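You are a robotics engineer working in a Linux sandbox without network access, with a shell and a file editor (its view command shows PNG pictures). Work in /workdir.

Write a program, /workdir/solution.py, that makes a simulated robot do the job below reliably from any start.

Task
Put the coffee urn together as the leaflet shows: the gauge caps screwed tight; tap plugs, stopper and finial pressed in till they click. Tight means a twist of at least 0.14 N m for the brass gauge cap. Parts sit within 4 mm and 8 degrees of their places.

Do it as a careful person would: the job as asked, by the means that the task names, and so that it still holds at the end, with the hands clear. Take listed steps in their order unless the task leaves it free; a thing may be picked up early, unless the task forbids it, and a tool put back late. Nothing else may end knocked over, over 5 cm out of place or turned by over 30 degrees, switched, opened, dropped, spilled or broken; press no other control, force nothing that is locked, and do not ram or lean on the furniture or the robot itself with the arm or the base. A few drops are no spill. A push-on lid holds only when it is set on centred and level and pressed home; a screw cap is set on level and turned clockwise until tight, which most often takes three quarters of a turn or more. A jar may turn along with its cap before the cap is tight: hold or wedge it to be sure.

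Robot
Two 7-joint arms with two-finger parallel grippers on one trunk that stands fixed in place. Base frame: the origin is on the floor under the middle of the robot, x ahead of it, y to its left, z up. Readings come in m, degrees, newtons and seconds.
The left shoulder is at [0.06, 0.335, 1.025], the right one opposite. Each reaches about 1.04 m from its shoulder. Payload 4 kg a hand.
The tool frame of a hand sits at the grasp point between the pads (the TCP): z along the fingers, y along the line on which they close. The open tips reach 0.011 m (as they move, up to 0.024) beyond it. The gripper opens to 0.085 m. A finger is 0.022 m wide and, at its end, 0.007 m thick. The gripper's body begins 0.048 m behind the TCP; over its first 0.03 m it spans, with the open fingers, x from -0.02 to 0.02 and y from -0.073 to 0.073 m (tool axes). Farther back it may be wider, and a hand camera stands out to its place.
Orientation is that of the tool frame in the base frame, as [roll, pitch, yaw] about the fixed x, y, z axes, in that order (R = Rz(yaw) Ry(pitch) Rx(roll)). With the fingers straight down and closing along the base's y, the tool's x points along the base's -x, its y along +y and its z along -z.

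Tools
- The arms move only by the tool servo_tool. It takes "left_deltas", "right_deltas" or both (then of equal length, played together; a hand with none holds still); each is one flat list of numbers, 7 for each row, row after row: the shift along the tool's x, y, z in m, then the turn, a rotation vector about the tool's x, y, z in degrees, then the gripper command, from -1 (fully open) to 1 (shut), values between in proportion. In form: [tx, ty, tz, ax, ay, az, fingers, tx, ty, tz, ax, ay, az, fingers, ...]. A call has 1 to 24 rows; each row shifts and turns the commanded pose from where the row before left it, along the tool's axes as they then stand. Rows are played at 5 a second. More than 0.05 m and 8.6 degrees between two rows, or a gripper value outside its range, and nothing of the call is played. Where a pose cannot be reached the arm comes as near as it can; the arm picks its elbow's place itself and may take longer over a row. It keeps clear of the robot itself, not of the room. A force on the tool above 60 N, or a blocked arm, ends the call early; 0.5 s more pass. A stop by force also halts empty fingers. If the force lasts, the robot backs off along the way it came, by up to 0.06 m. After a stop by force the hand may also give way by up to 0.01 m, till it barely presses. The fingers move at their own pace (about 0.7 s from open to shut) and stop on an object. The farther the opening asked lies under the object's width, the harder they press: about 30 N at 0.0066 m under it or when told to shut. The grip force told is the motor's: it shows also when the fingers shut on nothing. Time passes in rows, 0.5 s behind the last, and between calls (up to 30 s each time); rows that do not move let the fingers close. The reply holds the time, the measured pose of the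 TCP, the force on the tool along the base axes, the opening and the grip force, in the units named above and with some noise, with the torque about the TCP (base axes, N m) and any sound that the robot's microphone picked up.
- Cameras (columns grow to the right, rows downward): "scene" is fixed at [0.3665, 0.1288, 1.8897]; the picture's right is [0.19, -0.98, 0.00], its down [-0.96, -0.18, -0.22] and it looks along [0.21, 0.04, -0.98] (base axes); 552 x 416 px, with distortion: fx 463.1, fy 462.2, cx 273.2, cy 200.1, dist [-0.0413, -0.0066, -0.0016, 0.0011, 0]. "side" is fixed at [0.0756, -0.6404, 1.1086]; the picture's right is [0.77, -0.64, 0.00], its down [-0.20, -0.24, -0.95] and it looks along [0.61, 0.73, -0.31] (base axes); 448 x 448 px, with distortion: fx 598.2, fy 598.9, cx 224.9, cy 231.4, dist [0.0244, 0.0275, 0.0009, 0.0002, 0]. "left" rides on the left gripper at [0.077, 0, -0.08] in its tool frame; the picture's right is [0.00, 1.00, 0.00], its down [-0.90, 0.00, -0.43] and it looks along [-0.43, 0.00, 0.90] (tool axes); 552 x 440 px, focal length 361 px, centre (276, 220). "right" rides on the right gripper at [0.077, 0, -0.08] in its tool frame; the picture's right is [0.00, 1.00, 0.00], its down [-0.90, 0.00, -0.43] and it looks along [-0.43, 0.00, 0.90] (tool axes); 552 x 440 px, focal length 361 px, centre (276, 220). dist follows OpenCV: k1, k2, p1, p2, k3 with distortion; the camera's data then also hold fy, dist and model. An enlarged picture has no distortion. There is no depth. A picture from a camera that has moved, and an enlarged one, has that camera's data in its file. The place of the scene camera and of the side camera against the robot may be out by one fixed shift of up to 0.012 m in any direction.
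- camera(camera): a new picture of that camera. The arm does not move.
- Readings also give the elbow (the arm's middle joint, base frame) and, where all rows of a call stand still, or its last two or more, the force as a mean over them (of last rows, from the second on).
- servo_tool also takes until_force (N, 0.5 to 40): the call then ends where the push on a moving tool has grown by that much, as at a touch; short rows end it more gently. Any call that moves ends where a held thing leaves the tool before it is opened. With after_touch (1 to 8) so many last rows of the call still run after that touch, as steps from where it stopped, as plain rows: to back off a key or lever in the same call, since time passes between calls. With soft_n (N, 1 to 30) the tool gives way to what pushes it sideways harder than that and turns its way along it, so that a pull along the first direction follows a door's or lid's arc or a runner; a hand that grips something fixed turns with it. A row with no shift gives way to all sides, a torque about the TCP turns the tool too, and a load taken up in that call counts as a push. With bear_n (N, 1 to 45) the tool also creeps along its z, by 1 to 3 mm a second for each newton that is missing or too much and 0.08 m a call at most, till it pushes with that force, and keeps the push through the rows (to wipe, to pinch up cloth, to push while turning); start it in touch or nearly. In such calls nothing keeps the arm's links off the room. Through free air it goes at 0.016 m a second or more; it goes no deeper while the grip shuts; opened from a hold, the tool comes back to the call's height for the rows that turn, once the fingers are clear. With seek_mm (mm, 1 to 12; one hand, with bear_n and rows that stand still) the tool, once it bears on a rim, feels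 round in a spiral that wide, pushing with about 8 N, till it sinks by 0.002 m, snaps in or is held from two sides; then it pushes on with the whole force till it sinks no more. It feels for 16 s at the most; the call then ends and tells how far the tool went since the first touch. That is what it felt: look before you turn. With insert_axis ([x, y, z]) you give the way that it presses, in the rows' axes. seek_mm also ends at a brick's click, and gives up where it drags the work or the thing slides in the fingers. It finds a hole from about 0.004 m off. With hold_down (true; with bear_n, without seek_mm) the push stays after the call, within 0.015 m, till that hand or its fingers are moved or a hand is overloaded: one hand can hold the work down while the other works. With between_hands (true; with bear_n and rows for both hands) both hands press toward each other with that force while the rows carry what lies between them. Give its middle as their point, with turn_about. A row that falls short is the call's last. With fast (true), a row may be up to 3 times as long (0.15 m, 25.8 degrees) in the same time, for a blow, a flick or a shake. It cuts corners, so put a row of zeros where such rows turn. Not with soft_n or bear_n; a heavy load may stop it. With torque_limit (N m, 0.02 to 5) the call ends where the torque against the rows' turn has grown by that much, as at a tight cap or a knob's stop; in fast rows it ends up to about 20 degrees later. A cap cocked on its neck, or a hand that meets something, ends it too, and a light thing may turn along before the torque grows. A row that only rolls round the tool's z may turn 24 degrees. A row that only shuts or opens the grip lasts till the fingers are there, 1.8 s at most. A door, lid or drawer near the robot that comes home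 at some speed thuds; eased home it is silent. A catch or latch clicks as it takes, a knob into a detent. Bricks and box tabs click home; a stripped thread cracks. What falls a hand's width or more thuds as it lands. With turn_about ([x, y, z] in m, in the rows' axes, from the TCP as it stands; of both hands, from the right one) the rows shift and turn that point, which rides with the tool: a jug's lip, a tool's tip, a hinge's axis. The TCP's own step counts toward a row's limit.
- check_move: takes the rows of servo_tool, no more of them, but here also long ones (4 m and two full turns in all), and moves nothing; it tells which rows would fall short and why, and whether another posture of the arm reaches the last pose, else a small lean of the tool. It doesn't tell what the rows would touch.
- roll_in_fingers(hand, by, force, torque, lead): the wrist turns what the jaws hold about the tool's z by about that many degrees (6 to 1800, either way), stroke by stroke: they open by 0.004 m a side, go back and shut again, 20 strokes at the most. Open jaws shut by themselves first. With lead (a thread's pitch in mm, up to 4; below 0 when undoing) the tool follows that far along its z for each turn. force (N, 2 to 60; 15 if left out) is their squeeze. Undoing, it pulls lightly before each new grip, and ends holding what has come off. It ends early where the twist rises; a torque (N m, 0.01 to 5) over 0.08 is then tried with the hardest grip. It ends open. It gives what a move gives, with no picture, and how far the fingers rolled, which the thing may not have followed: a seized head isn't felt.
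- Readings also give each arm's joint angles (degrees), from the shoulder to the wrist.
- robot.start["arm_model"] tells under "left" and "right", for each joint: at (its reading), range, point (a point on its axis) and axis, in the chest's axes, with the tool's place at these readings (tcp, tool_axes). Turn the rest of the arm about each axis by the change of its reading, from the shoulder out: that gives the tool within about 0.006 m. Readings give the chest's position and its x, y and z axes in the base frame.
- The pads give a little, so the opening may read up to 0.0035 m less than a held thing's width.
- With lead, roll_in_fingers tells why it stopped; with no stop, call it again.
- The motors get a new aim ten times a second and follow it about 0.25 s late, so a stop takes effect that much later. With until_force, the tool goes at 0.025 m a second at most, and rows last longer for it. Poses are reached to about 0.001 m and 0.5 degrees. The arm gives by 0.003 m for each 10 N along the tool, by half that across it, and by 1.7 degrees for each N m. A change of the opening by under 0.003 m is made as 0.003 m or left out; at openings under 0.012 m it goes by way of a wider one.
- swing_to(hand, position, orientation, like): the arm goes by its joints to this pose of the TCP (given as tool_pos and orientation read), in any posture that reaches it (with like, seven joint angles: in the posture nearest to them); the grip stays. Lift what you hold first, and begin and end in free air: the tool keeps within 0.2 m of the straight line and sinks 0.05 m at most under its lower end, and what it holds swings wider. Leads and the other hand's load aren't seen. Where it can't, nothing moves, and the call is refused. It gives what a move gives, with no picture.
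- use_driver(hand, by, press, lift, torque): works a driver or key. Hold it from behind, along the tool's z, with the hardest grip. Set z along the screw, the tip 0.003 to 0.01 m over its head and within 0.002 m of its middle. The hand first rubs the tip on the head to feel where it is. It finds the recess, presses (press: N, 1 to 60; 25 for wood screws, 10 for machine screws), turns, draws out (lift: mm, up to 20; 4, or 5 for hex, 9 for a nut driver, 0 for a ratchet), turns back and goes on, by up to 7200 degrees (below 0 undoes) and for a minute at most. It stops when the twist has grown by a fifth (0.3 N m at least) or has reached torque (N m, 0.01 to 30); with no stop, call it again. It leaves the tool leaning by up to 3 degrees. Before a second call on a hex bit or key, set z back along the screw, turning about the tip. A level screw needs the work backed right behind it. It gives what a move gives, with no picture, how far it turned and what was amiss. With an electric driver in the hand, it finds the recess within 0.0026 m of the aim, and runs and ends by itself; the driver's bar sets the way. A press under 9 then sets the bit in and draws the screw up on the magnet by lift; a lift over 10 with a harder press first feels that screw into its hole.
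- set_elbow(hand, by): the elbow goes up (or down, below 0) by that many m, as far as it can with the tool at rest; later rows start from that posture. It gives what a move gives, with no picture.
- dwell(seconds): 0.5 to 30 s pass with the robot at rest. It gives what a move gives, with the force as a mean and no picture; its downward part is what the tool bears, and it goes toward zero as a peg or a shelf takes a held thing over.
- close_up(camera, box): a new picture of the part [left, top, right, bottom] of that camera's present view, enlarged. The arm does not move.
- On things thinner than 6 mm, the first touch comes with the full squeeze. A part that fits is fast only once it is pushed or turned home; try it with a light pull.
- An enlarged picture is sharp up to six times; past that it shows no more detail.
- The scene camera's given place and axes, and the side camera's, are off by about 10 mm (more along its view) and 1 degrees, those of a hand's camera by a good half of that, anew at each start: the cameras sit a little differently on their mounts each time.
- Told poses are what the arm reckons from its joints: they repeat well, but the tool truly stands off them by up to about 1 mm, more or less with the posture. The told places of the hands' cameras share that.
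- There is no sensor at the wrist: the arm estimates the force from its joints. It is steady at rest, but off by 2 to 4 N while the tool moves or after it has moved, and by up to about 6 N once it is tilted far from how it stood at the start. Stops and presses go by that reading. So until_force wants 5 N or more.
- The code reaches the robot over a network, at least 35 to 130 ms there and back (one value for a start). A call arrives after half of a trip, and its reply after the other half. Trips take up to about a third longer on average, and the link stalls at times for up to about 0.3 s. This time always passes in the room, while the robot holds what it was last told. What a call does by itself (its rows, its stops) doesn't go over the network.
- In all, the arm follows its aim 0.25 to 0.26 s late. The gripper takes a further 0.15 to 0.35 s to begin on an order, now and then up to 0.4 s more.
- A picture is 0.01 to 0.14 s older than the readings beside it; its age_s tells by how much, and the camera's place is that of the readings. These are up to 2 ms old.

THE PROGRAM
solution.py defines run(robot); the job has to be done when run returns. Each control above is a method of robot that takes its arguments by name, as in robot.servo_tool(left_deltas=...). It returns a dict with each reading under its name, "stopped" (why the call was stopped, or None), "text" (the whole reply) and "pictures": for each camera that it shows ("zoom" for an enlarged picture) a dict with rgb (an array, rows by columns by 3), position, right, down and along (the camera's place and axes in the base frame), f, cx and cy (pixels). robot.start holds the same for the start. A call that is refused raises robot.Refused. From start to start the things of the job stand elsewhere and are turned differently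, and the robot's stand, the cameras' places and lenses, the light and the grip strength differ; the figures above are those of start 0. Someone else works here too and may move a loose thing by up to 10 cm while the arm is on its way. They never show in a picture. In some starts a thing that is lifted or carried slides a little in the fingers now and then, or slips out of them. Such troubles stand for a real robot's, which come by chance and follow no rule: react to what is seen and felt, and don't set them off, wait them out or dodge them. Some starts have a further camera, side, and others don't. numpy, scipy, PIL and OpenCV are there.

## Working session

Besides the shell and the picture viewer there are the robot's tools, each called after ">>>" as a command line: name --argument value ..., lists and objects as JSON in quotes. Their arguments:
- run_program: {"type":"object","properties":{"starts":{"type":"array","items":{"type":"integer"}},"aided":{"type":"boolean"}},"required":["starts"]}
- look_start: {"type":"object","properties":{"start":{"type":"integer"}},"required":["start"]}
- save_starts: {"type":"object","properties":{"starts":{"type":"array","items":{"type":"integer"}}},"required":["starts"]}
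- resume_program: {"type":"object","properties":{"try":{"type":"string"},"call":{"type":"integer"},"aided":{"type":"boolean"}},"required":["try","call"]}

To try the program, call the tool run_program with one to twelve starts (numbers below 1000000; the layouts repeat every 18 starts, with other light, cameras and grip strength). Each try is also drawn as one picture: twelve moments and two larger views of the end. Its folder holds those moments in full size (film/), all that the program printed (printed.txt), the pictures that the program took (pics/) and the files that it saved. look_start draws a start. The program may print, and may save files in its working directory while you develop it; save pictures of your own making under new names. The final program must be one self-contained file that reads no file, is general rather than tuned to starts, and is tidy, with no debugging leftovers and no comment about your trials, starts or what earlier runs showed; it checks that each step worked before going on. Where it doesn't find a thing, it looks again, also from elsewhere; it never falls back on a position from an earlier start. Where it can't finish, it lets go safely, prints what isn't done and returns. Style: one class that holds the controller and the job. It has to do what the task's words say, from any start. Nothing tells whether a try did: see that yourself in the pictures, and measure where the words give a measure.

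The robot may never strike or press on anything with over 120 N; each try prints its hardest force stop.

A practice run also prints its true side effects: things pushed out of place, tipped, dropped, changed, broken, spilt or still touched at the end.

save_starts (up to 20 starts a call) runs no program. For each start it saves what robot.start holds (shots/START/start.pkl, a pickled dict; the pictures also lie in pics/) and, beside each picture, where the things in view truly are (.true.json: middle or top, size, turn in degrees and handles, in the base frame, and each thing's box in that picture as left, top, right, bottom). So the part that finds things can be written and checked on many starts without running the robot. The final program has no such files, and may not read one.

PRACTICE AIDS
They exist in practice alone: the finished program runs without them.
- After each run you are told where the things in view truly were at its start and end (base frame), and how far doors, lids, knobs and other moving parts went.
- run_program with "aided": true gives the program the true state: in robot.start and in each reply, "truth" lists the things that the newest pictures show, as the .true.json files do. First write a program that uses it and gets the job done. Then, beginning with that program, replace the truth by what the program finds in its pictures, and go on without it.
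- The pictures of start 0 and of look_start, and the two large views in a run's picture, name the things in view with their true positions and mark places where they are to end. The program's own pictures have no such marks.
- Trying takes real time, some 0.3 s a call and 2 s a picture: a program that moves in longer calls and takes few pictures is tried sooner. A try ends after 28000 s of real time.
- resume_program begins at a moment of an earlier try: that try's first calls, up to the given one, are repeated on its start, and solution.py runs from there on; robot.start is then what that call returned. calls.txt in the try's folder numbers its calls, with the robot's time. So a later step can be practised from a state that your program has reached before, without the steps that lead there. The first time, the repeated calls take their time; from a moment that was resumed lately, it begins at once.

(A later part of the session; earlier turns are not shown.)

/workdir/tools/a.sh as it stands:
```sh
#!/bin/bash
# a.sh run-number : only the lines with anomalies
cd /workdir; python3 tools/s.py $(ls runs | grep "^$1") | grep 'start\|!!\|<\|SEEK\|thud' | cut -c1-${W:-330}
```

>>> run_program --starts '[171,172,173,174,175,176,177,178,179,180]'

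```text
start 171: the program ran to its end; ended at 927 s after 537 calls; force stops 0; side effects: none; picture: runs/068_start171/film.png
truly, at the start (base frame, m): inner coffee pot middle [0.892, 0.181, 0.78], turned -109.0 degrees; brass filter basket middle [0.739, 0.496, 0.75], turned -88.0 degrees; water spreader middle [0.598, 0.433, 0.733], turned -101.0 degrees; domed urn lid middle [0.754, -0.251, 0.765], turned -92.0 degrees; urn drip tray middle [0.549, 0.292, 0.73], turned -88.0 degrees; black drip grid middle [0.722, 0.32, 0.734], turned -65.0 degrees; gauge glass middle [0.621, -0.1, 0.777], turned -93.0 degrees; orange gauge seal middle [0.552, -0.04, 0.724], turned -90.0 degrees; gauge glass middle [0.618, -0.147, 0.777], turned -93.0 degrees; orange gauge seal middle [0.653, -0.045, 0.724], turned -109.0 degrees; brass finial middle [0.833, -0.039, 0.738], turned -72.0 degrees; brass gauge cap middle [0.598, -0.04, 0.734], turned -74.0 degrees; blue tap plug middle [0.615, -0.197, 0.748], turned -93.0 degrees; brass gauge cap middle [0.533, -0.178, 0.734], turned -64.0 degrees; red tap plug middle [0.612, -0.253, 0.748], turned -93.0 degrees; black filler stopper middle [0.571, -0.314, 0.734], turned -85.0 degrees
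truly, at the end (base frame, m): inner coffee pot middle [0.717, 0.11, 0.87], turned -129.0 degrees; brass filter basket middle [0.718, 0.11, 0.915], turned -119.0 degrees; water spreader middle [0.717, 0.11, 0.936], turned -130.0 degrees; domed urn lid middle [0.718, 0.11, 0.955], turned -62.0 degrees; urn drip tray middle [0.566, 0.109, 0.734], turned -90.0 degrees; black drip grid middle [0.567, 0.11, 0.742], turned -90.0 degrees; gauge glass middle [0.623, 0.149, 0.875], turned -75.0 degrees; orange gauge seal middle [0.623, 0.15, 0.919], turned -90.0 degrees; gauge glass middle [0.623, 0.07, 0.875], turned -75.0 degrees; orange gauge seal middle [0.623, 0.07, 0.919], turned -105.0 degrees; brass finial middle [0.718, 0.11, 1.009], turned -57.0 degrees; brass gauge cap middle [0.623, 0.07, 0.92], turned -88.0 degrees; blue tap plug middle [0.567, 0.15, 0.831], turned -90.0 degrees; brass gauge cap middle [0.623, 0.15, 0.92], turned -33.0 degrees; red tap plug middle [0.567, 0.07, 0.831], turned -90.0 degrees; black filler stopper middle [0.717, 0.011, 0.908], turned 20.0 degrees
Trying again: the seal has slipped out of the fingers.
The coffee urn is put together.
spent {'servo_tool': (295, 192), 'swing_to': (14, 15), 'check_move': (71, 16), 'camera': (132, 59), 'close_up': (21, 14), 'roll_in_fingers': (4, 86)} 673 cpu 95

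start 172: the program ran to its end; ended at 893 s after 526 calls; force stops 0; side effects: none; picture: runs/068_start172/film.png
truly, at the start (base frame, m): inner coffee pot middle [0.772, 0.288, 0.78], turned -89.0 degrees; brass filter basket middle [0.717, 0.455, 0.75], turned -104.0 degrees; water spreader middle [0.571, 0.436, 0.733], turned -111.0 degrees; domed urn lid middle [0.875, -0.152, 0.765], turned -76.0 degrees; urn drip tray middle [0.549, 0.293, 0.73], turned -90.0 degrees; black drip grid middle [0.645, 0.294, 0.734], turned -84.0 degrees; gauge glass middle [0.611, -0.095, 0.777], turned -77.0 degrees; orange gauge seal middle [0.567, -0.032, 0.724], turned -79.0 degrees; gauge glass middle [0.621, -0.141, 0.777], turned -77.0 degrees; orange gauge seal middle [0.635, -0.031, 0.724], turned -83.0 degrees; brass finial middle [0.705, -0.051, 0.738], turned -66.0 degrees; brass gauge cap middle [0.515, -0.166, 0.734], turned -85.0 degrees; blue tap plug middle [0.632, -0.19, 0.748], turned -77.0 degrees; brass gauge cap middle [0.521, -0.234, 0.734], turned -92.0 degrees; red tap plug middle [0.644, -0.244, 0.748], turned -77.0 degrees; black filler stopper middle [0.673, -0.309, 0.734], turned -116.0 degrees
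truly, at the end (base frame, m): inner coffee pot middle [0.717, 0.11, 0.87], turned -105.0 degrees; brass filter basket middle [0.716, 0.109, 0.915], turned -136.0 degrees; water spreader middle [0.717, 0.109, 0.936], turned -141.0 degrees; domed urn lid middle [0.717, 0.11, 0.955], turned -61.0 degrees; urn drip tray middle [0.566, 0.109, 0.734], turned -90.0 degrees; black drip grid middle [0.566, 0.108, 0.742], turned -90.0 degrees; gauge glass middle [0.623, 0.15, 0.875], turned -60.0 degrees; orange gauge seal middle [0.622, 0.149, 0.919], turned -60.0 degrees; gauge glass middle [0.623, 0.069, 0.875], turned -60.0 degrees; orange gauge seal middle [0.623, 0.069, 0.919], turned -60.0 degrees; brass finial middle [0.717, 0.11, 1.009], turned -69.0 degrees; brass gauge cap middle [0.623, 0.15, 0.92], turned -57.0 degrees; blue tap plug middle [0.567, 0.15, 0.831], turned -90.0 degrees; brass gauge cap middle [0.623, 0.07, 0.92], turned -47.0 degrees; red tap plug middle [0.567, 0.07, 0.831], turned -90.0 degrees; black filler stopper middle [0.717, 0.011, 0.908], turned -40.0 degrees
Trying again: the stopper is not where it was.
The coffee urn is put together.
spent {'swing_to': (13, 13), 'servo_tool': (286, 191), 'check_move': (69, 14), 'camera': (130, 56), 'close_up': (24, 16), 'roll_in_fingers': (4, 93)} 675 cpu 93

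start 173: the program ran to its end; ended at 912 s after 550 calls; force stops 0; side effects: none; picture: runs/068_start173/film.png
truly, at the start (base frame, m): inner coffee pot middle [0.774, 0.278, 0.78], turned -87.0 degrees; brass filter basket middle [0.699, 0.459, 0.75], turned -83.0 degrees; water spreader middle [0.566, 0.482, 0.733], turned -101.0 degrees; domed urn lid middle [0.831, -0.251, 0.765], turned -114.0 degrees; urn drip tray middle [0.544, 0.32, 0.73], turned -79.0 degrees; black drip grid middle [0.651, 0.293, 0.734], turned -90.0 degrees; gauge glass middle [0.648, -0.155, 0.777], turned -94.0 degrees; orange gauge seal middle [0.553, -0.051, 0.724], turned -108.0 degrees; gauge glass middle [0.644, -0.202, 0.777], turned -94.0 degrees; orange gauge seal middle [0.553, -0.098, 0.724], turned -72.0 degrees; brass finial middle [0.738, -0.122, 0.738], turned -57.0 degrees; brass gauge cap middle [0.645, -0.064, 0.734], turned -103.0 degrees; blue tap plug middle [0.641, -0.252, 0.748], turned -94.0 degrees; brass gauge cap middle [0.563, -0.153, 0.734], turned -120.0 degrees; red tap plug middle [0.636, -0.307, 0.748], turned -94.0 degrees; black filler stopper middle [0.537, -0.267, 0.734], turned -51.0 degrees
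truly, at the end (base frame, m): inner coffee pot middle [0.717, 0.111, 0.87], turned -103.0 degrees; brass filter basket middle [0.717, 0.109, 0.915], turned -115.0 degrees; water spreader middle [0.717, 0.11, 0.936], turned -131.0 degrees; domed urn lid middle [0.718, 0.11, 0.955], turned -84.0 degrees; urn drip tray middle [0.566, 0.109, 0.734], turned -90.0 degrees; black drip grid middle [0.567, 0.109, 0.742], turned -90.0 degrees; gauge glass middle [0.623, 0.07, 0.875], turned -75.0 degrees; orange gauge seal middle [0.623, 0.15, 0.919], turned -105.0 degrees; gauge glass middle [0.623, 0.15, 0.875], turned -60.0 degrees; orange gauge seal middle [0.623, 0.07, 0.919], turned -44.0 degrees; brass finial middle [0.718, 0.11, 1.009], turned -43.0 degrees; brass gauge cap middle [0.623, 0.07, 0.92], turned -104.0 degrees; blue tap plug middle [0.567, 0.15, 0.831], turned -90.0 degrees; brass gauge cap middle [0.623, 0.15, 0.92], turned -90.0 degrees; red tap plug middle [0.567, 0.07, 0.831], turned -90.0 degrees; black filler stopper middle [0.717, 0.011, 0.908], turned 54.0 degrees
Trying again: the basket does not sit as it should.
The coffee urn is put together.
spent {'servo_tool': (308, 205), 'swing_to': (13, 13), 'check_move': (71, 15), 'camera': (137, 61), 'close_up': (17, 11), 'roll_in_fingers': (4, 90)} 679 cpu 96

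start 174: the program ran to its end; ended at 875 s after 527 calls; force stops 0; side effects: none; picture: runs/068_start174/film.png
truly, at the start (base frame, m): inner coffee pot middle [0.775, 0.285, 0.78], turned -91.0 degrees; brass filter basket middle [0.77, 0.466, 0.75], turned -93.0 degrees; water spreader middle [0.615, 0.43, 0.733], turned -79.0 degrees; domed urn lid middle [0.794, -0.21, 0.765], turned -80.0 degrees; urn drip tray middle [0.553, 0.291, 0.73], turned -90.0 degrees; black drip grid middle [0.64, 0.283, 0.734], turned -88.0 degrees; gauge glass middle [0.647, -0.065, 0.777], turned -89.0 degrees; orange gauge seal middle [0.531, -0.036, 0.724], turned -80.0 degrees; gauge glass middle [0.648, -0.112, 0.777], turned -89.0 degrees; orange gauge seal middle [0.561, -0.089, 0.724], turned -87.0 degrees; brass finial middle [0.732, -0.036, 0.738], turned -79.0 degrees; brass gauge cap middle [0.581, -0.136, 0.734], turned -104.0 degrees; blue tap plug middle [0.65, -0.162, 0.748], turned -89.0 degrees; brass gauge cap middle [0.586, -0.196, 0.734], turned -111.0 degrees; red tap plug middle [0.651, -0.218, 0.748], turned -89.0 degrees; black filler stopper middle [0.541, -0.319, 0.734], turned -127.0 degrees
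truly, at the end (base frame, m): inner coffee pot middle [0.716, 0.109, 0.87], turned -107.0 degrees; brass filter basket middle [0.717, 0.111, 0.915], turned -123.0 degrees; water spreader middle [0.717, 0.109, 0.936], turned -109.0 degrees; domed urn lid middle [0.718, 0.111, 0.955], turned -65.0 degrees; urn drip tray middle [0.566, 0.11, 0.734], turned -90.0 degrees; black drip grid middle [0.567, 0.111, 0.742], turned -90.0 degrees; gauge glass middle [0.623, 0.07, 0.875], turned -89.0 degrees; orange gauge seal middle [0.623, 0.15, 0.919], turned -59.0 degrees; gauge glass middle [0.623, 0.15, 0.875], turned -60.0 degrees; orange gauge seal middle [0.623, 0.07, 0.919], turned -74.0 degrees; brass finial middle [0.718, 0.111, 1.009], turned -108.0 degrees; brass gauge cap middle [0.623, 0.07, 0.92], turned -74.0 degrees; blue tap plug middle [0.567, 0.15, 0.831], turned -89.0 degrees; brass gauge cap middle [0.623, 0.15, 0.92], turned -114.0 degrees; red tap plug middle [0.567, 0.07, 0.831], turned -93.0 degrees; black filler stopper middle [0.717, 0.011, 0.908], turned -97.0 degrees
Trying again: the cap is not where it was.
The coffee urn is put together.
spent {'servo_tool': (290, 186), 'swing_to': (13, 12), 'check_move': (68, 14), 'camera': (129, 59), 'close_up': (23, 15), 'roll_in_fingers': (4, 90)} 662 cpu 91

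start 175: the program ran to its end; ended at 949 s after 559 calls; force stops 0; side effects: none; picture: runs/068_start175/film.png
truly, at the start (base frame, m): inner coffee pot middle [0.766, 0.303, 0.78], turned -89.0 degrees; brass filter basket middle [0.713, 0.493, 0.75], turned -87.0 degrees; water spreader middle [0.566, 0.493, 0.733], turned -77.0 degrees; domed urn lid middle [0.87, -0.114, 0.765], turned -90.0 degrees; urn drip tray middle [0.534, 0.325, 0.73], turned -94.0 degrees; black drip grid middle [0.63, 0.299, 0.734], turned -90.0 degrees; gauge glass middle [0.631, -0.081, 0.777], turned -96.0 degrees; orange gauge seal middle [0.541, -0.054, 0.724], turned -121.0 degrees; gauge glass middle [0.626, -0.128, 0.777], turned -96.0 degrees; orange gauge seal middle [0.56, -0.109, 0.724], turned -115.0 degrees; brass finial middle [0.707, -0.106, 0.738], turned -84.0 degrees; brass gauge cap middle [0.547, -0.16, 0.734], turned -81.0 degrees; blue tap plug middle [0.621, -0.177, 0.748], turned -96.0 degrees; brass gauge cap middle [0.521, -0.221, 0.734], turned -103.0 degrees; red tap plug middle [0.615, -0.233, 0.748], turned -96.0 degrees; black filler stopper middle [0.556, -0.326, 0.734], turned -73.0 degrees
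truly, at the end (base frame, m): inner coffee pot middle [0.717, 0.11, 0.87], turned -104.0 degrees; brass filter basket middle [0.717, 0.11, 0.915], turned -117.0 degrees; water spreader middle [0.717, 0.11, 0.936], turned -108.0 degrees; domed urn lid middle [0.717, 0.11, 0.955], turned -75.0 degrees; urn drip tray middle [0.566, 0.11, 0.734], turned -90.0 degrees; black drip grid middle [0.567, 0.11, 0.742], turned -90.0 degrees; gauge glass middle [0.623, 0.15, 0.875], turned -75.0 degrees; orange gauge seal middle [0.623, 0.15, 0.919], turned -135.0 degrees; gauge glass middle [0.622, 0.069, 0.875], turned -90.0 degrees; orange gauge seal middle [0.623, 0.069, 0.919], turned -60.0 degrees; brass finial middle [0.717, 0.11, 1.009], turned -71.0 degrees; brass gauge cap middle [0.623, 0.15, 0.92], turned -51.0 degrees; blue tap plug middle [0.567, 0.15, 0.831], turned -90.0 degrees; brass gauge cap middle [0.623, 0.07, 0.92], turned -104.0 degrees; red tap plug middle [0.567, 0.07, 0.831], turned -90.0 degrees; black filler stopper middle [0.717, 0.011, 0.908], turned -43.0 degrees
Trying again: the seal got stuck on the end of the glass.
Trying again: the seal has to be taken anew.
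The coffee urn is put together.
spent {'servo_tool': (310, 205), 'swing_to': (13, 12), 'check_move': (71, 16), 'camera': (135, 60), 'close_up': (26, 15), 'roll_in_fingers': (4, 95)} 685 cpu 94

start 176: the program ran to its end; ended at 935 s after 525 calls; force stops 0; side effects: none; picture: runs/068_start176/film.png
truly, at the start (base frame, m): inner coffee pot middle [0.762, 0.295, 0.78], turned -90.0 degrees; brass filter basket middle [0.752, 0.499, 0.75], turned -68.0 degrees; water spreader middle [0.549, 0.443, 0.733], turned -76.0 degrees; domed urn lid middle [0.891, -0.103, 0.765], turned -94.0 degrees; urn drip tray middle [0.542, 0.287, 0.73], turned -83.0 degrees; black drip grid middle [0.637, 0.289, 0.734], turned -90.0 degrees; gauge glass middle [0.643, -0.128, 0.777], turned -89.0 degrees; orange gauge seal middle [0.527, -0.039, 0.724], turned -84.0 degrees; gauge glass middle [0.644, -0.175, 0.777], turned -89.0 degrees; orange gauge seal middle [0.621, -0.056, 0.724], turned -87.0 degrees; brass finial middle [0.722, -0.106, 0.738], turned -95.0 degrees; brass gauge cap middle [0.587, -0.164, 0.734], turned -102.0 degrees; blue tap plug middle [0.644, -0.225, 0.748], turned -89.0 degrees; brass gauge cap middle [0.563, -0.223, 0.734], turned -106.0 degrees; red tap plug middle [0.645, -0.281, 0.748], turned -89.0 degrees; black filler stopper middle [0.525, -0.293, 0.734], turned -124.0 degrees
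truly, at the end (base frame, m): inner coffee pot middle [0.717, 0.11, 0.87], turned -105.0 degrees; brass filter basket middle [0.717, 0.109, 0.915], turned -97.0 degrees; water spreader middle [0.717, 0.11, 0.936], turned -106.0 degrees; domed urn lid middle [0.717, 0.11, 0.955], turned -78.0 degrees; urn drip tray middle [0.566, 0.109, 0.734], turned -90.0 degrees; black drip grid middle [0.566, 0.109, 0.742], turned -90.0 degrees; gauge glass middle [0.623, 0.069, 0.875], turned -75.0 degrees; orange gauge seal middle [0.622, 0.15, 0.919], turned -75.0 degrees; gauge glass middle [0.622, 0.15, 0.875], turned -60.0 degrees; orange gauge seal middle [0.623, 0.07, 0.919], turned -74.0 degrees; brass finial middle [0.717, 0.11, 1.009], turned -78.0 degrees; brass gauge cap middle [0.623, 0.07, 0.92], turned -72.0 degrees; blue tap plug middle [0.567, 0.15, 0.831], turned -90.0 degrees; brass gauge cap middle [0.623, 0.15, 0.92], turned -77.0 degrees; red tap plug middle [0.567, 0.07, 0.831], turned -90.0 degrees; black filler stopper middle [0.717, 0.011, 0.908], turned 0.0 degrees
The coffee urn is put together.
spent {'servo_tool': (288, 198), 'swing_to': (13, 14), 'check_move': (67, 15), 'camera': (128, 54), 'close_up': (25, 20), 'roll_in_fingers': (4, 99)} 752 cpu 122

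start 177: the program ran to its end; ended at 906 s after 535 calls; force stops 0; side effects: none; picture: runs/068_start177/film.png
truly, at the start (base frame, m): inner coffee pot middle [0.762, 0.296, 0.78], turned -89.0 degrees; brass filter basket middle [0.718, 0.487, 0.75], turned -88.0 degrees; water spreader middle [0.587, 0.495, 0.733], turned -108.0 degrees; domed urn lid middle [0.851, -0.157, 0.765], turned -94.0 degrees; urn drip tray middle [0.534, 0.289, 0.73], turned -89.0 degrees; black drip grid middle [0.631, 0.282, 0.734], turned -95.0 degrees; gauge glass middle [0.652, -0.136, 0.777], turned -91.0 degrees; orange gauge seal middle [0.559, -0.052, 0.724], turned -97.0 degrees; gauge glass middle [0.652, -0.183, 0.777], turned -91.0 degrees; orange gauge seal middle [0.508, -0.052, 0.724], turned -81.0 degrees; brass finial middle [0.726, -0.089, 0.738], turned -55.0 degrees; brass gauge cap middle [0.608, -0.061, 0.734], turned -73.0 degrees; blue tap plug middle [0.651, -0.233, 0.748], turned -91.0 degrees; brass gauge cap middle [0.589, -0.175, 0.734], turned -110.0 degrees; red tap plug middle [0.65, -0.289, 0.748], turned -91.0 degrees; black filler stopper middle [0.521, -0.273, 0.734], turned -113.0 degrees
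truly, at the end (base frame, m): inner coffee pot middle [0.717, 0.111, 0.87], turned -105.0 degrees; brass filter basket middle [0.716, 0.108, 0.915], turned -119.0 degrees; water spreader middle [0.716, 0.11, 0.936], turned -138.0 degrees; domed urn lid middle [0.717, 0.11, 0.955], turned -74.0 degrees; urn drip tray middle [0.566, 0.108, 0.734], turned -90.0 degrees; black drip grid middle [0.567, 0.108, 0.742], turned -90.0 degrees; gauge glass middle [0.622, 0.069, 0.875], turned -75.0 degrees; orange gauge seal middle [0.623, 0.149, 0.919], turned -92.0 degrees; gauge glass middle [0.623, 0.149, 0.875], turned -59.0 degrees; orange gauge seal middle [0.622, 0.07, 0.919], turned -73.0 degrees; brass finial middle [0.717, 0.11, 1.009], turned -40.0 degrees; brass gauge cap middle [0.623, 0.07, 0.92], turned -73.0 degrees; blue tap plug middle [0.567, 0.149, 0.831], turned -90.0 degrees; brass gauge cap middle [0.623, 0.15, 0.92], turned -95.0 degrees; red tap plug middle [0.567, 0.069, 0.831], turned -87.0 degrees; black filler stopper middle [0.717, 0.011, 0.908], turned -97.0 degrees
Trying again: the seal has slipped out of the fingers.
The coffee urn is put together.
spent {'servo_tool': (296, 211), 'swing_to': (13, 12), 'check_move': (69, 14), 'camera': (131, 58), 'close_up': (21, 13), 'dwell': (1, 0), 'roll_in_fingers': (4, 92)} 692 cpu 93

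start 178: the program ran to its end; ended at 1050 s after 622 calls; force stops 0; side effects: none; picture: runs/068_start178/film.png
truly, at the start (base frame, m): inner coffee pot middle [0.777, 0.278, 0.78], turned -91.0 degrees; brass filter basket middle [0.712, 0.458, 0.75], turned -118.0 degrees; water spreader middle [0.546, 0.477, 0.733], turned -91.0 degrees; domed urn lid middle [0.886, -0.196, 0.765], turned -122.0 degrees; urn drip tray middle [0.552, 0.32, 0.73], turned -92.0 degrees; black drip grid middle [0.648, 0.277, 0.734], turned -83.0 degrees; gauge glass middle [0.615, -0.112, 0.777], turned -84.0 degrees; orange gauge seal middle [0.563, -0.036, 0.724], turned -108.0 degrees; gauge glass middle [0.619, -0.159, 0.777], turned -84.0 degrees; orange gauge seal middle [0.539, -0.118, 0.724], turned -111.0 degrees; brass finial middle [0.86, -0.037, 0.738], turned -114.0 degrees; brass gauge cap middle [0.647, -0.054, 0.734], turned -90.0 degrees; blue tap plug middle [0.624, -0.209, 0.748], turned -84.0 degrees; brass gauge cap middle [0.541, -0.173, 0.734], turned -74.0 degrees; red tap plug middle [0.63, -0.264, 0.748], turned -84.0 degrees; black filler stopper middle [0.545, -0.24, 0.734], turned -81.0 degrees
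truly, at the end (base frame, m): inner coffee pot middle [0.717, 0.109, 0.87], turned -107.0 degrees; brass filter basket middle [0.716, 0.11, 0.915], turned -148.0 degrees; water spreader middle [0.717, 0.11, 0.936], turned -125.0 degrees; domed urn lid middle [0.716, 0.11, 0.955], turned -107.0 degrees; urn drip tray middle [0.566, 0.11, 0.734], turned -90.0 degrees; black drip grid middle [0.567, 0.11, 0.742], turned -90.0 degrees; gauge glass middle [0.623, 0.149, 0.875], turned -60.0 degrees; orange gauge seal middle [0.623, 0.15, 0.919], turned -74.0 degrees; gauge glass middle [0.623, 0.07, 0.875], turned -76.0 degrees; orange gauge seal middle [0.623, 0.07, 0.919], turned -113.0 degrees; brass finial middle [0.716, 0.11, 1.009], turned -103.0 degrees; brass gauge cap middle [0.623, 0.07, 0.92], turned -90.0 degrees; blue tap plug middle [0.567, 0.15, 0.831], turned -90.0 degrees; brass gauge cap middle [0.623, 0.15, 0.92], turned -59.0 degrees; red tap plug middle [0.567, 0.07, 0.831], turned -91.0 degrees; black filler stopper middle [0.717, 0.011, 0.908], turned 25.0 degrees
Trying again: the left hand did not get where it should: stopped in row 5 (left hand): the held thing left the tool; the commanded pose is now the measured one.
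Trying again: the tray has slipped out of the fingers.
Trying again: the seal got stuck on the end of the glass.
Trying again: the seal has to be taken anew.
Trying again: the left hand did not get where it should: stopped in row 8 (left hand): the held thing left the tool; the commanded pose is now the measured one.
Trying again: the spreader has slipped out of the fingers.
The coffee urn is put together.
spent {'servo_tool': (335, 228), 'swing_to': (13, 14), 'check_move': (84, 17), 'camera': (150, 66), 'close_up': (36, 23), 'roll_in_fingers': (4, 95)} 805 cpu 139

start 179: the program ran to its end; ended at 1622 s after 812 calls; force stops 0; side effects: none; picture: runs/068_start179/film.png
truly, at the start (base frame, m): inner coffee pot middle [0.778, 0.317, 0.78], turned -91.0 degrees; brass filter basket middle [0.716, 0.493, 0.75], turned -61.0 degrees; water spreader middle [0.554, 0.478, 0.733], turned -76.0 degrees; domed urn lid middle [0.843, -0.197, 0.765], turned -110.0 degrees; urn drip tray middle [0.542, 0.325, 0.73], turned -88.0 degrees; black drip grid middle [0.643, 0.31, 0.734], turned -90.0 degrees; gauge glass middle [0.644, -0.06, 0.777], turned -89.0 degrees; orange gauge seal middle [0.596, -0.133, 0.724], turned -88.0 degrees; gauge glass middle [0.645, -0.107, 0.777], turned -89.0 degrees; orange gauge seal middle [0.583, -0.041, 0.724], turned -83.0 degrees; brass finial middle [0.707, -0.066, 0.738], turned -97.0 degrees; brass gauge cap middle [0.551, -0.138, 0.734], turned -97.0 degrees; blue tap plug middle [0.646, -0.157, 0.748], turned -89.0 degrees; brass gauge cap middle [0.561, -0.2, 0.734], turned -113.0 degrees; red tap plug middle [0.647, -0.213, 0.748], turned -89.0 degrees; black filler stopper middle [0.661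, -0.293, 0.734], turned -103.0 degrees
truly, at the end (base frame, m): inner coffee pot middle [0.727, 0.126, 0.952], turned 116.0 degrees; brass filter basket middle [0.716, 0.493, 0.75], turned -61.0 degrees; water spreader middle [0.554, 0.478, 0.733], turned -76.0 degrees; domed urn lid middle [0.843, -0.197, 0.765], turned -110.0 degrees; urn drip tray middle [0.567, 0.109, 0.734], turned -90.0 degrees; black drip grid middle [0.567, 0.109, 0.742], turned -90.0 degrees; gauge glass middle [0.623, 0.07, 0.876], turned -90.0 degrees; orange gauge seal middle [0.623, 0.15, 0.919], turned -77.0 degrees; gauge glass middle [0.623, 0.15, 0.875], turned -60.0 degrees; orange gauge seal middle [0.623, 0.07, 0.919], turned -103.0 degrees; brass finial middle [0.707, -0.066, 0.738], turned -97.0 degrees; brass gauge cap middle [0.623, 0.07, 0.92], turned -66.0 degrees; blue tap plug middle [0.567, 0.15, 0.831], turned -89.0 degrees; brass gauge cap middle [0.623, 0.15, 0.92], turned -83.0 degrees; red tap plug middle [0.567, 0.07, 0.831], turned -90.0 degrees; black filler stopper middle [0.717, 0.011, 0.908], turned -29.0 degrees
Trying again: the seal has to be taken anew.
Trying again: the seal got stuck on the end of the glass.
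Trying again: the seal has to be taken anew.
Trying again: the left hand did not get where it should: out of reach.
Trying again: the left hand did not get where it should: stopped in row 5 (left hand): the held thing left the tool; the commanded pose is now the measured one.
Trying again: the pot has slipped out of the fingers.
Trying again: there is no room to take the pot.
Trying again: there is no room to take the pot.
Trying again: there is no room to take the pot.
Traceback (most recent call last):
KeyboardInterrupt: time cap
spent {'servo_tool': (338, 226), 'swing_to': (16, 17), 'check_move': (125, 77), 'camera': (175, 77), 'close_up': (152, 111), 'roll_in_fingers': (4, 92), 'dwell': (2, 2)} 1503 cpu 680

start 180: the program ran to its end; ended at 945 s after 548 calls; force stops 0; side effects: none; picture: runs/068_start180/film.png
truly, at the start (base frame, m): inner coffee pot middle [0.769, 0.288, 0.78], turned -90.0 degrees; brass filter basket middle [0.784, 0.479, 0.75], turned -98.0 degrees; water spreader middle [0.597, 0.506, 0.733], turned -81.0 degrees; domed urn lid middle [0.835, -0.137, 0.765], turned -102.0 degrees; urn drip tray middle [0.545, 0.327, 0.73], turned -81.0 degrees; black drip grid middle [0.65, 0.312, 0.734], turned -90.0 degrees; gauge glass middle [0.648, -0.075, 0.777], turned -95.0 degrees; orange gauge seal middle [0.552, -0.047, 0.724], turned -111.0 degrees; gauge glass middle [0.645, -0.122, 0.777], turned -95.0 degrees; orange gauge seal middle [0.546, -0.117, 0.724], turned -94.0 degrees; brass finial middle [0.718, -0.118, 0.738], turned -112.0 degrees; brass gauge cap middle [0.536, -0.157, 0.734], turned -94.0 degrees; blue tap plug middle [0.641, -0.172, 0.748], turned -95.0 degrees; brass gauge cap middle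 [0.521, -0.211, 0.734], turned -87.0 degrees; red tap plug middle [0.636, -0.227, 0.748], turned -95.0 degrees; black filler stopper middle [0.549, -0.276, 0.734], turned -121.0 degrees
truly, at the end (base frame, m): inner coffee pot middle [0.718, 0.11, 0.87], turned -106.0 degrees; brass filter basket middle [0.718, 0.11, 0.915], turned -127.0 degrees; water spreader middle [0.717, 0.11, 0.936], turned -112.0 degrees; domed urn lid middle [0.718, 0.11, 0.955], turned -87.0 degrees; urn drip tray middle [0.566, 0.11, 0.734], turned -90.0 degrees; black drip grid middle [0.567, 0.109, 0.742], turned -90.0 degrees; gauge glass middle [0.623, 0.15, 0.875], turned -74.0 degrees; orange gauge seal middle [0.622, 0.15, 0.919], turned -78.0 degrees; gauge glass middle [0.622, 0.07, 0.875], turned -90.0 degrees; orange gauge seal middle [0.623, 0.07, 0.919], turned -90.0 degrees; brass finial middle [0.718, 0.11, 1.009], turned -99.0 degrees; brass gauge cap middle [0.623, 0.15, 0.92], turned -77.0 degrees; blue tap plug middle [0.567, 0.15, 0.831], turned -90.0 degrees; brass gauge cap middle [0.623, 0.07, 0.92], turned -41.0 degrees; red tap plug middle [0.567, 0.07, 0.831], turned -91.0 degrees; black filler stopper middle [0.717, 0.011, 0.908], turned -16.0 degrees
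Trying again: the left hand did not get where it should: stopped in row 6 (left hand): the held thing left the tool; the commanded pose is now the measured one.
Trying again: the tray has slipped out of the fingers.
The coffee urn is put together.
spent {'servo_tool': (298, 194), 'swing_to': (13, 13), 'check_move': (72, 15), 'camera': (135, 60), 'close_up': (26, 20), 'roll_in_fingers': (4, 108)} 768 cpu 127
```

```bash
cd /workdir; python3 tools/s.py 068_start179; tools/a.sh 068 | head -60; wc src/*.py
```

```text
068_start179 B0.69
p32 tray l c11 T0 b0.70 g0.67 g0.72 g0.74 h5.2 B0.67 S[-150.4 -1.1 4.7] 0.71
p38 grid l c15 T50 b0.90 g0.93 g0.90 B0.68 g0.89 B0.62 h1.2
p44 blue plug r c5 T45 b0.66 g0.70 g0.51 B0.71 g0.62 B0.64 h4.4 *snap S[0.3 0.5 -1.9] 0.70 0.66
p51 red plug r c2 T45 b0.57 g0.49 g0.42 B0.72 g0.45 B0.67 h18.6 SEEK h8.0 SEEK *snap S[0.7 0.1 -0.9] 0.74 0.67
p58 glass r c8 T35 b0.67 g0.60 g0.77 B0.73 g0.69 B0.71 h0.5 S[0.7 0.5 3.0] 0.71 0.41
p65 glass r c8 T35 b0.73 g0.65 g0.67 B0.67 g0.69 B0.68 h-0.1 S[0.8 0 0] 0.60 0.35
p72 seal r c11 T30 b0.85 g0.71 g0.62 B0.74 g0.66 B0.74 h0.0 <! 18.30> !! Trying again: the seal got stuck on the end of the glass. <! set down 0.00 29.96> !! Trying again: the seal has to be taken anew.
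p87 seal r c11 T30 b0.85 g0.72 g0.61 B0.75 g0.69 B0.73 h0.0 <! 18.30> !! Trying again: the seal got stuck on the end of the glass. <! set down 0.00 29.73> !! Trying again: the seal has to be taken anew.
p98 seal r c11 T30 b0.81 g0.71 g0.64 B0.74 g0.68 B0.73 h0.0 S[-0.3 -0.2 -0.9] 0.82 0.79
p105 seal r c10 T22 b0.82 g0.72 g0.57 B0.71 g0.62 B0.73 h0.0 S[0.4 0.5 0] 0.78 0.83
p112 cap r c1 T25 b0.72 g0.75 g0.70 B0.74 g0.71 B0.75 h0.1 S[0.3 0.3 2.1] 0.78 0.77 B0.78 r920.0 r143.0
p120 cap r c1 T25 b0.76 g0.76 g0.68 B0.74 g0.69 B0.75 h0.8 S[0.1 0.2 1.1] 0.77 0.72 B0.79 r920.0 r143.0
p128 stopper r c9 T40 b0.68 g0.60 g0.56 B0.73 g0.53 B0.72 h1.4 *snap S[0.1 0.5 -0.2] 0.63 0.67 B0.74
p136 pot l c4 T30 b0.64 g0.60 !! Trying again: the left hand did not get where it should: out of reach. g0.16 <#486 the held thing left the tool> !! Trying again: the left hand did not get where it should: stopped in row 5 (left hand): the held thing left the !! Trying again: the pot has slipped out of the fingers. B0.30 S[2.9 -3.7 6.0] 0.14 0.11 !! Trying again: there is no room to take the pot. B0.29 S[-1.0 -3.4 3.9] 0.14 0.11 !! Trying again: there is no room to take the pot. B0.29 S[-2.6 -3.1 4.0] 0.14 0.12 !! Trying again: there is no room to take the pot. B0.28 S[-0.3 -0.2 8.8] 0.13 0.08 !! KeyboardInterrupt: time cap
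068_start171 B0.67
p34 tray l c10 T0 b0.69 g0.61 <slid [-0.7 0.9 -1.8] 2.14> g0.69 g0.68 h-0.9 B0.67 S[-150.9 -1.0 4.7] 0.73
p40 grid l c15 T50 b0.77 g0.93 <check left hand would fall short: row 1 (row 1: joint 4 at its end (1 is at the shoulder);> g0.90 B0.66 g0.89 B0.67 h1.6
p81 seal r c10 T22 b0.83 <#264 the held thing left the tool> !! Trying again: the seal has slipped out of the fingers.
p119 pot l c6 T40 b0.73 g0.61 <slid [-4.7 -0.6 -0.0] 0.69> g0.65 g0.68 h-1.1 B0.72 S[-0.4 -0.4 -0.8] 0.71 0.72
p133 spreader l c8 T20 b0.29 g0.44 <slid [-2.8 -0.0 0.3] 0.25> g0.70 B0.74 g0.75 B0.71 h1.1 B0.72 S[-0.5 0.3 0] 0.52 0.69
p147 finial r c1 T35 b0.83 g0.84 g0.81 B0.65 g0.80 B0.67 h1.7 *snap S[1.4 0.1 1.2] 0.85 0.70 !! The coffee urn is put together.
068_start172 B0.69
p71 glass r c8 T35 b0.51 g0.55 <slid [-2.1 -0.3 0.2] 0.14> g0.70 B0.62 g0.67 B0.63 h0.7 S[-0.2 -1.0 0] 0.49 0.37
p109 stopper r c9 T40 b0.00 !! Trying again: the stopper is not where it was.
p127 basket l c1 T30 b0.77 g0.69 <slid [-1.5 5.7 -2.9] 4.84> g0.69 g0.70 h0.5 B0.68 S[-0.6 -0.6 -0.2] 0.74 0.78
p148 finial r c1 T35 b0.81 g0.72 g0.75 B0.65 g0.77 B0.67 h1.1 *snap S[0 0.1 0.9] 0.84 0.58 !! The coffee urn is put together.
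068_start173 B0.68
p34 tray l c10 T0 b0.61 g0.50 g0.61 <slid [2.5 0.1 -4.3] 0.78> g0.67 h2.7 B0.66 S[-150.7 -0.9 4.7] 0.71
p53 red plug r c2 T45 b0.45 g0.41 g0.46 B0.68 g0.43 B0.63 h14.7 SEEK h4.8 *snap S[-0.1 0.7 -1.0] 0.63 0.63
p119 basket l c1 T30 b0.75 g0.64 <slid [-0.1 4.9 -2.9] 4.32> g0.67 g0.68 h-0.7 B0.70 S[0.5 2.4 0] 0.71 0.75 !! Trying again: the basket does not sit as it should. B0.65 S[0.8 2.6 -0.5] 0.76 0.77
p127 basket l c2 T30 b0.73 g0.65 <slid [-0.5 2.0 -2.1] 1.42> g0.67 g0.69 h-0.4 B0.71 S[0.4 -1.0 0.1] 0.71 0.75
p134 spreader l c8 T20 b0.25 g0.39 <slid [-2.4 -0.1 0.3] 0.33> g0.70 B0.71 g0.73 B0.70 h1.4 B0.69 S[-0.4 0.3 0] 0.48 0.63
p148 finial r c1 T35 b0.80 g0.81 g0.73 B0.65 g0.74 B0.68 h1.2 *snap S[0.4 -0.1 2.1] 0.84 0.66 !! The coffee urn is put together.
068_start174 B0.72
p91 cap r c1 T25 b0.00 !! Trying again: the cap is not where it was.
p146 finial r c3 T45 b0.80 g0.73 g0.77 B0.68 g0.75 B0.69 h2.4 *snap S[1.6 0.6 -0.1] 0.85 0.58 !! The coffee urn is put together.
068_start175 B0.68
p82 seal r c10 T22 b0.85 g0.74 g0.65 B0.69 g0.63 B0.68 h0.0 <! 17.90> !! Trying again: the seal got stuck on the end of the glass. <! set down 0.00 22.19> !! Trying again: the seal has to be taken anew. S[0.4 -1.2 -3.0] 0.06 0.05
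p155 finial r c1 T35 b0.74 g0.70 g0.73 B0.61 g0.68 B0.64 h0.9 *snap S[-0.4 -0.2 1.0] 0.83 0.64 !! The coffee urn is put together.
068_start176 B0.54
p41 tray l c10 T0 b0.63 g0.64 <slid [0.5 0.6 -3.5] 1.24> g0.71 g0.69 h-1.7 B0.52 S[-151.8 -0.7 4.5] 0.73
p60 red plug r c1 T45 b0.58 g0.63 g0.62 B0.70 g0.63 B0.68 h15.3 SEEK h4.9 *snap S[1.0 0.6 -2.0] 0.68 0.70
p103 cap r c1 T25 b0.77 g0.72 g0.71 B0.54 g0.69 B0.63 h4.2 SEEK S[-0.2 0.9 3.2] 0.68 0.73 B0.78 r920.0 r143.0
p126 basket l c1 T30 b0.78 g0.61 <slid [0.9 -0.6 1.7] 1.32> g0.69 g0.70 h0.3 B0.72 S[0.3 -0.7 -0.1] 0.75 0.75
p147 finial r c2 T45 b0.79 g0.82 g0.69 B0.56 g0.68 B0.65 h2.4 *snap S[-0.1 -0.2 2.1] 0.82 0.57 !! The coffee urn is put together.
068_start177 B0.67
p32 tray l c11 T0 b0.71 g0.67 <slid [0.3 0.9 -1.9] 1.89> g0.72 g0.71 h-0.8 B0.67 S[-150.7 -0.9 4.5] 0.71
p38 grid l c16 T50 b0.71 g0.92 <slid [-0.0 -0.1 2.3] 0.42> g0.91 B0.68 g0.90 B0.63 h1.8
p51 red plug r c1 T45 b0.46 g0.45 g0.48 B0.68 g0.44 B0.61 h14.8 SEEK h4.8 *snap S[-0.3 0 -1.0] 0.69 0.54
p79 seal r c10 T22 b0.80 <#259 the held thing left the tool> !! Trying again: the seal has slipped out of the fingers.
p118 pot l c4 T30 b0.65 g0.43 <slid [0.0 -0.5 -3.2] 0.38> g0.49 g0.49 h-0.7 B0.71 S[0 0.9 0.2] 0.65 0.64
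p125 basket l c1 T30 b0.80 g0.65 <slid [0.7 -4.6 -3.0] 3.84> g0.70 g0.71 h-0.1 B0.63 S[-0.2 -2.1 0.1] 0.75 0.76
p139 lid r c1 T35 b0.51 g0.55 g0.58 g0.59 h4.6 SEEK h-1.1 S[-0.2 -0.8 -0.2] 0.64 0.66
p146 finial r c1 T35 b0.79 g0.74 g0.77 B0.57 g0.76 B0.62 h1.1 *snap S[0.3 -0.4 0.1] 0.83 0.62 !! The coffee urn is put together.
068_start178 B0.68
p34 tray l c12 T0 b0.70 g0.64 <#84 the held thing left the tool> !! Trying again: the left hand did not get where it should: stopped in row 5 (left hand): the held thing left the !! Trying again: the tray has slipped out of the fingers. B0.70 S[-4.4 -4.6 -3.3] 0.09 0.04 B0.69
p57 grid l c14 T50 b0.83 g0.91 g0.89 B0.74 g0.84 <slid [-0.2 -0.2 -3.4] 0.44> B0.72 h1.4
p70 red plug r c2 T45 b0.49 g0.36 g0.57 B0.72 g0.60 B0.67 h7.0 SEEK *snap S[0.6 -0.4 -0.9] 0.64 0.66
p91 seal r c11 T30 b0.85 g0.82 g0.67 B0.72 g0.72 B0.72 h0.0 <! 18.00> !! Trying again: the seal got stuck on the end of the glass. <! set down 0.00 29.99> !! Trying again: the seal has to be taken anew.
p158 spreader l c8 T20 b0.29 g0.42 <slid [-2.6 -0.0 0.8] 0.21> <#532 the held thing left the tool> !! Trying again: the left hand did not get where it should: stopped in row 8 (left hand): the held thing left the !! Trying again: the spreader has slipped out of the fingers.
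p166 spreader l c8 T20 b0.29 g0.53 <slid [-2.1 0.0 0.3] 0.04> g0.72 B0.67 g0.78 B0.73 h0.8 B0.69 S[-0.4 0 0] 0.53 0.65
p180 finial r c2 T45 b0.80 g0.78 g0.77 B0.69 g0.75 B0.70 h1.1 *snap S[-0.9 -0.3 2.2] 0.83 0.65 !! The coffee urn is put together.
068_start179 B0.69
p51 red plug r c2 T45 b0.57 g0.49 g0.42 B0.72 g0.45 B0.67 h18.6 SEEK h8.0 SEEK *snap S[0.7 0.1 -0.9] 0.74 0.67
p72 seal r c11 T30 b0.85 g0.71 g0.62 B0.74 g0.66 B0.74 h0.0 <! 18.30> !! Trying again: the seal got stuck on the end of the glass. <! set down 0.00 29.96> !! Trying again: the seal has to be taken anew.
p87 seal r c11 T30 b0.85 g0.72 g0.61 B0.75 g0.69 B0.73 h0.0 <! 18.30> !! Trying again: the seal got stuck on the end of the glass. <! set down 0.00 29.73> !! Trying again: the seal has to be taken anew.
p136 pot l c4 T30 b0.64 g0.60 !! Trying again: the left hand did not get where it should: out of reach. g0.16 <#486 the held thing left the tool> !! Trying again: the left hand did not get where it should: stopped in row 5 (left hand): the held thing left the !! Trying again: the pot has slipped out of the fingers. B0.30 S[2.9 -
068_start180 B0.69
p32 tray l c10 T0 b0.68 g0.56 <#77 the held thing left the tool> !! Trying again: the left hand did not get where it should: stopped in row 6 (left hand): the held thing left the !! Trying again: the tray has slipped out of the fingers. B0.69 S[-4.0 1.1 -1.9] 0.35 0.27 B0.68
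p127 pot l c4 T30 b0.61 g0.49 <slid [0.2 -1.4 -1.6] 1.00> g0.55 g0.58 h-1.2 B0.70 S[1.0 -0.5 0.2] 0.68 0.65
p155 finial r c1 T35 b0.79 g0.83 g0.79 B0.66 g0.79 B0.68 h1.7 *snap S[0.5 1.4 0.2] 0.85 0.69 !! The coffee urn is put together.
   228   1462  10647 src/a_geometry.py
   282   2372  15859 src/b_models.py
   353   2460  18927 src/c_vision.py
   546   3499  31207 src/d_robot.py
   518   2863  27425 src/e_job.py
  1927  12656 104065 total
```

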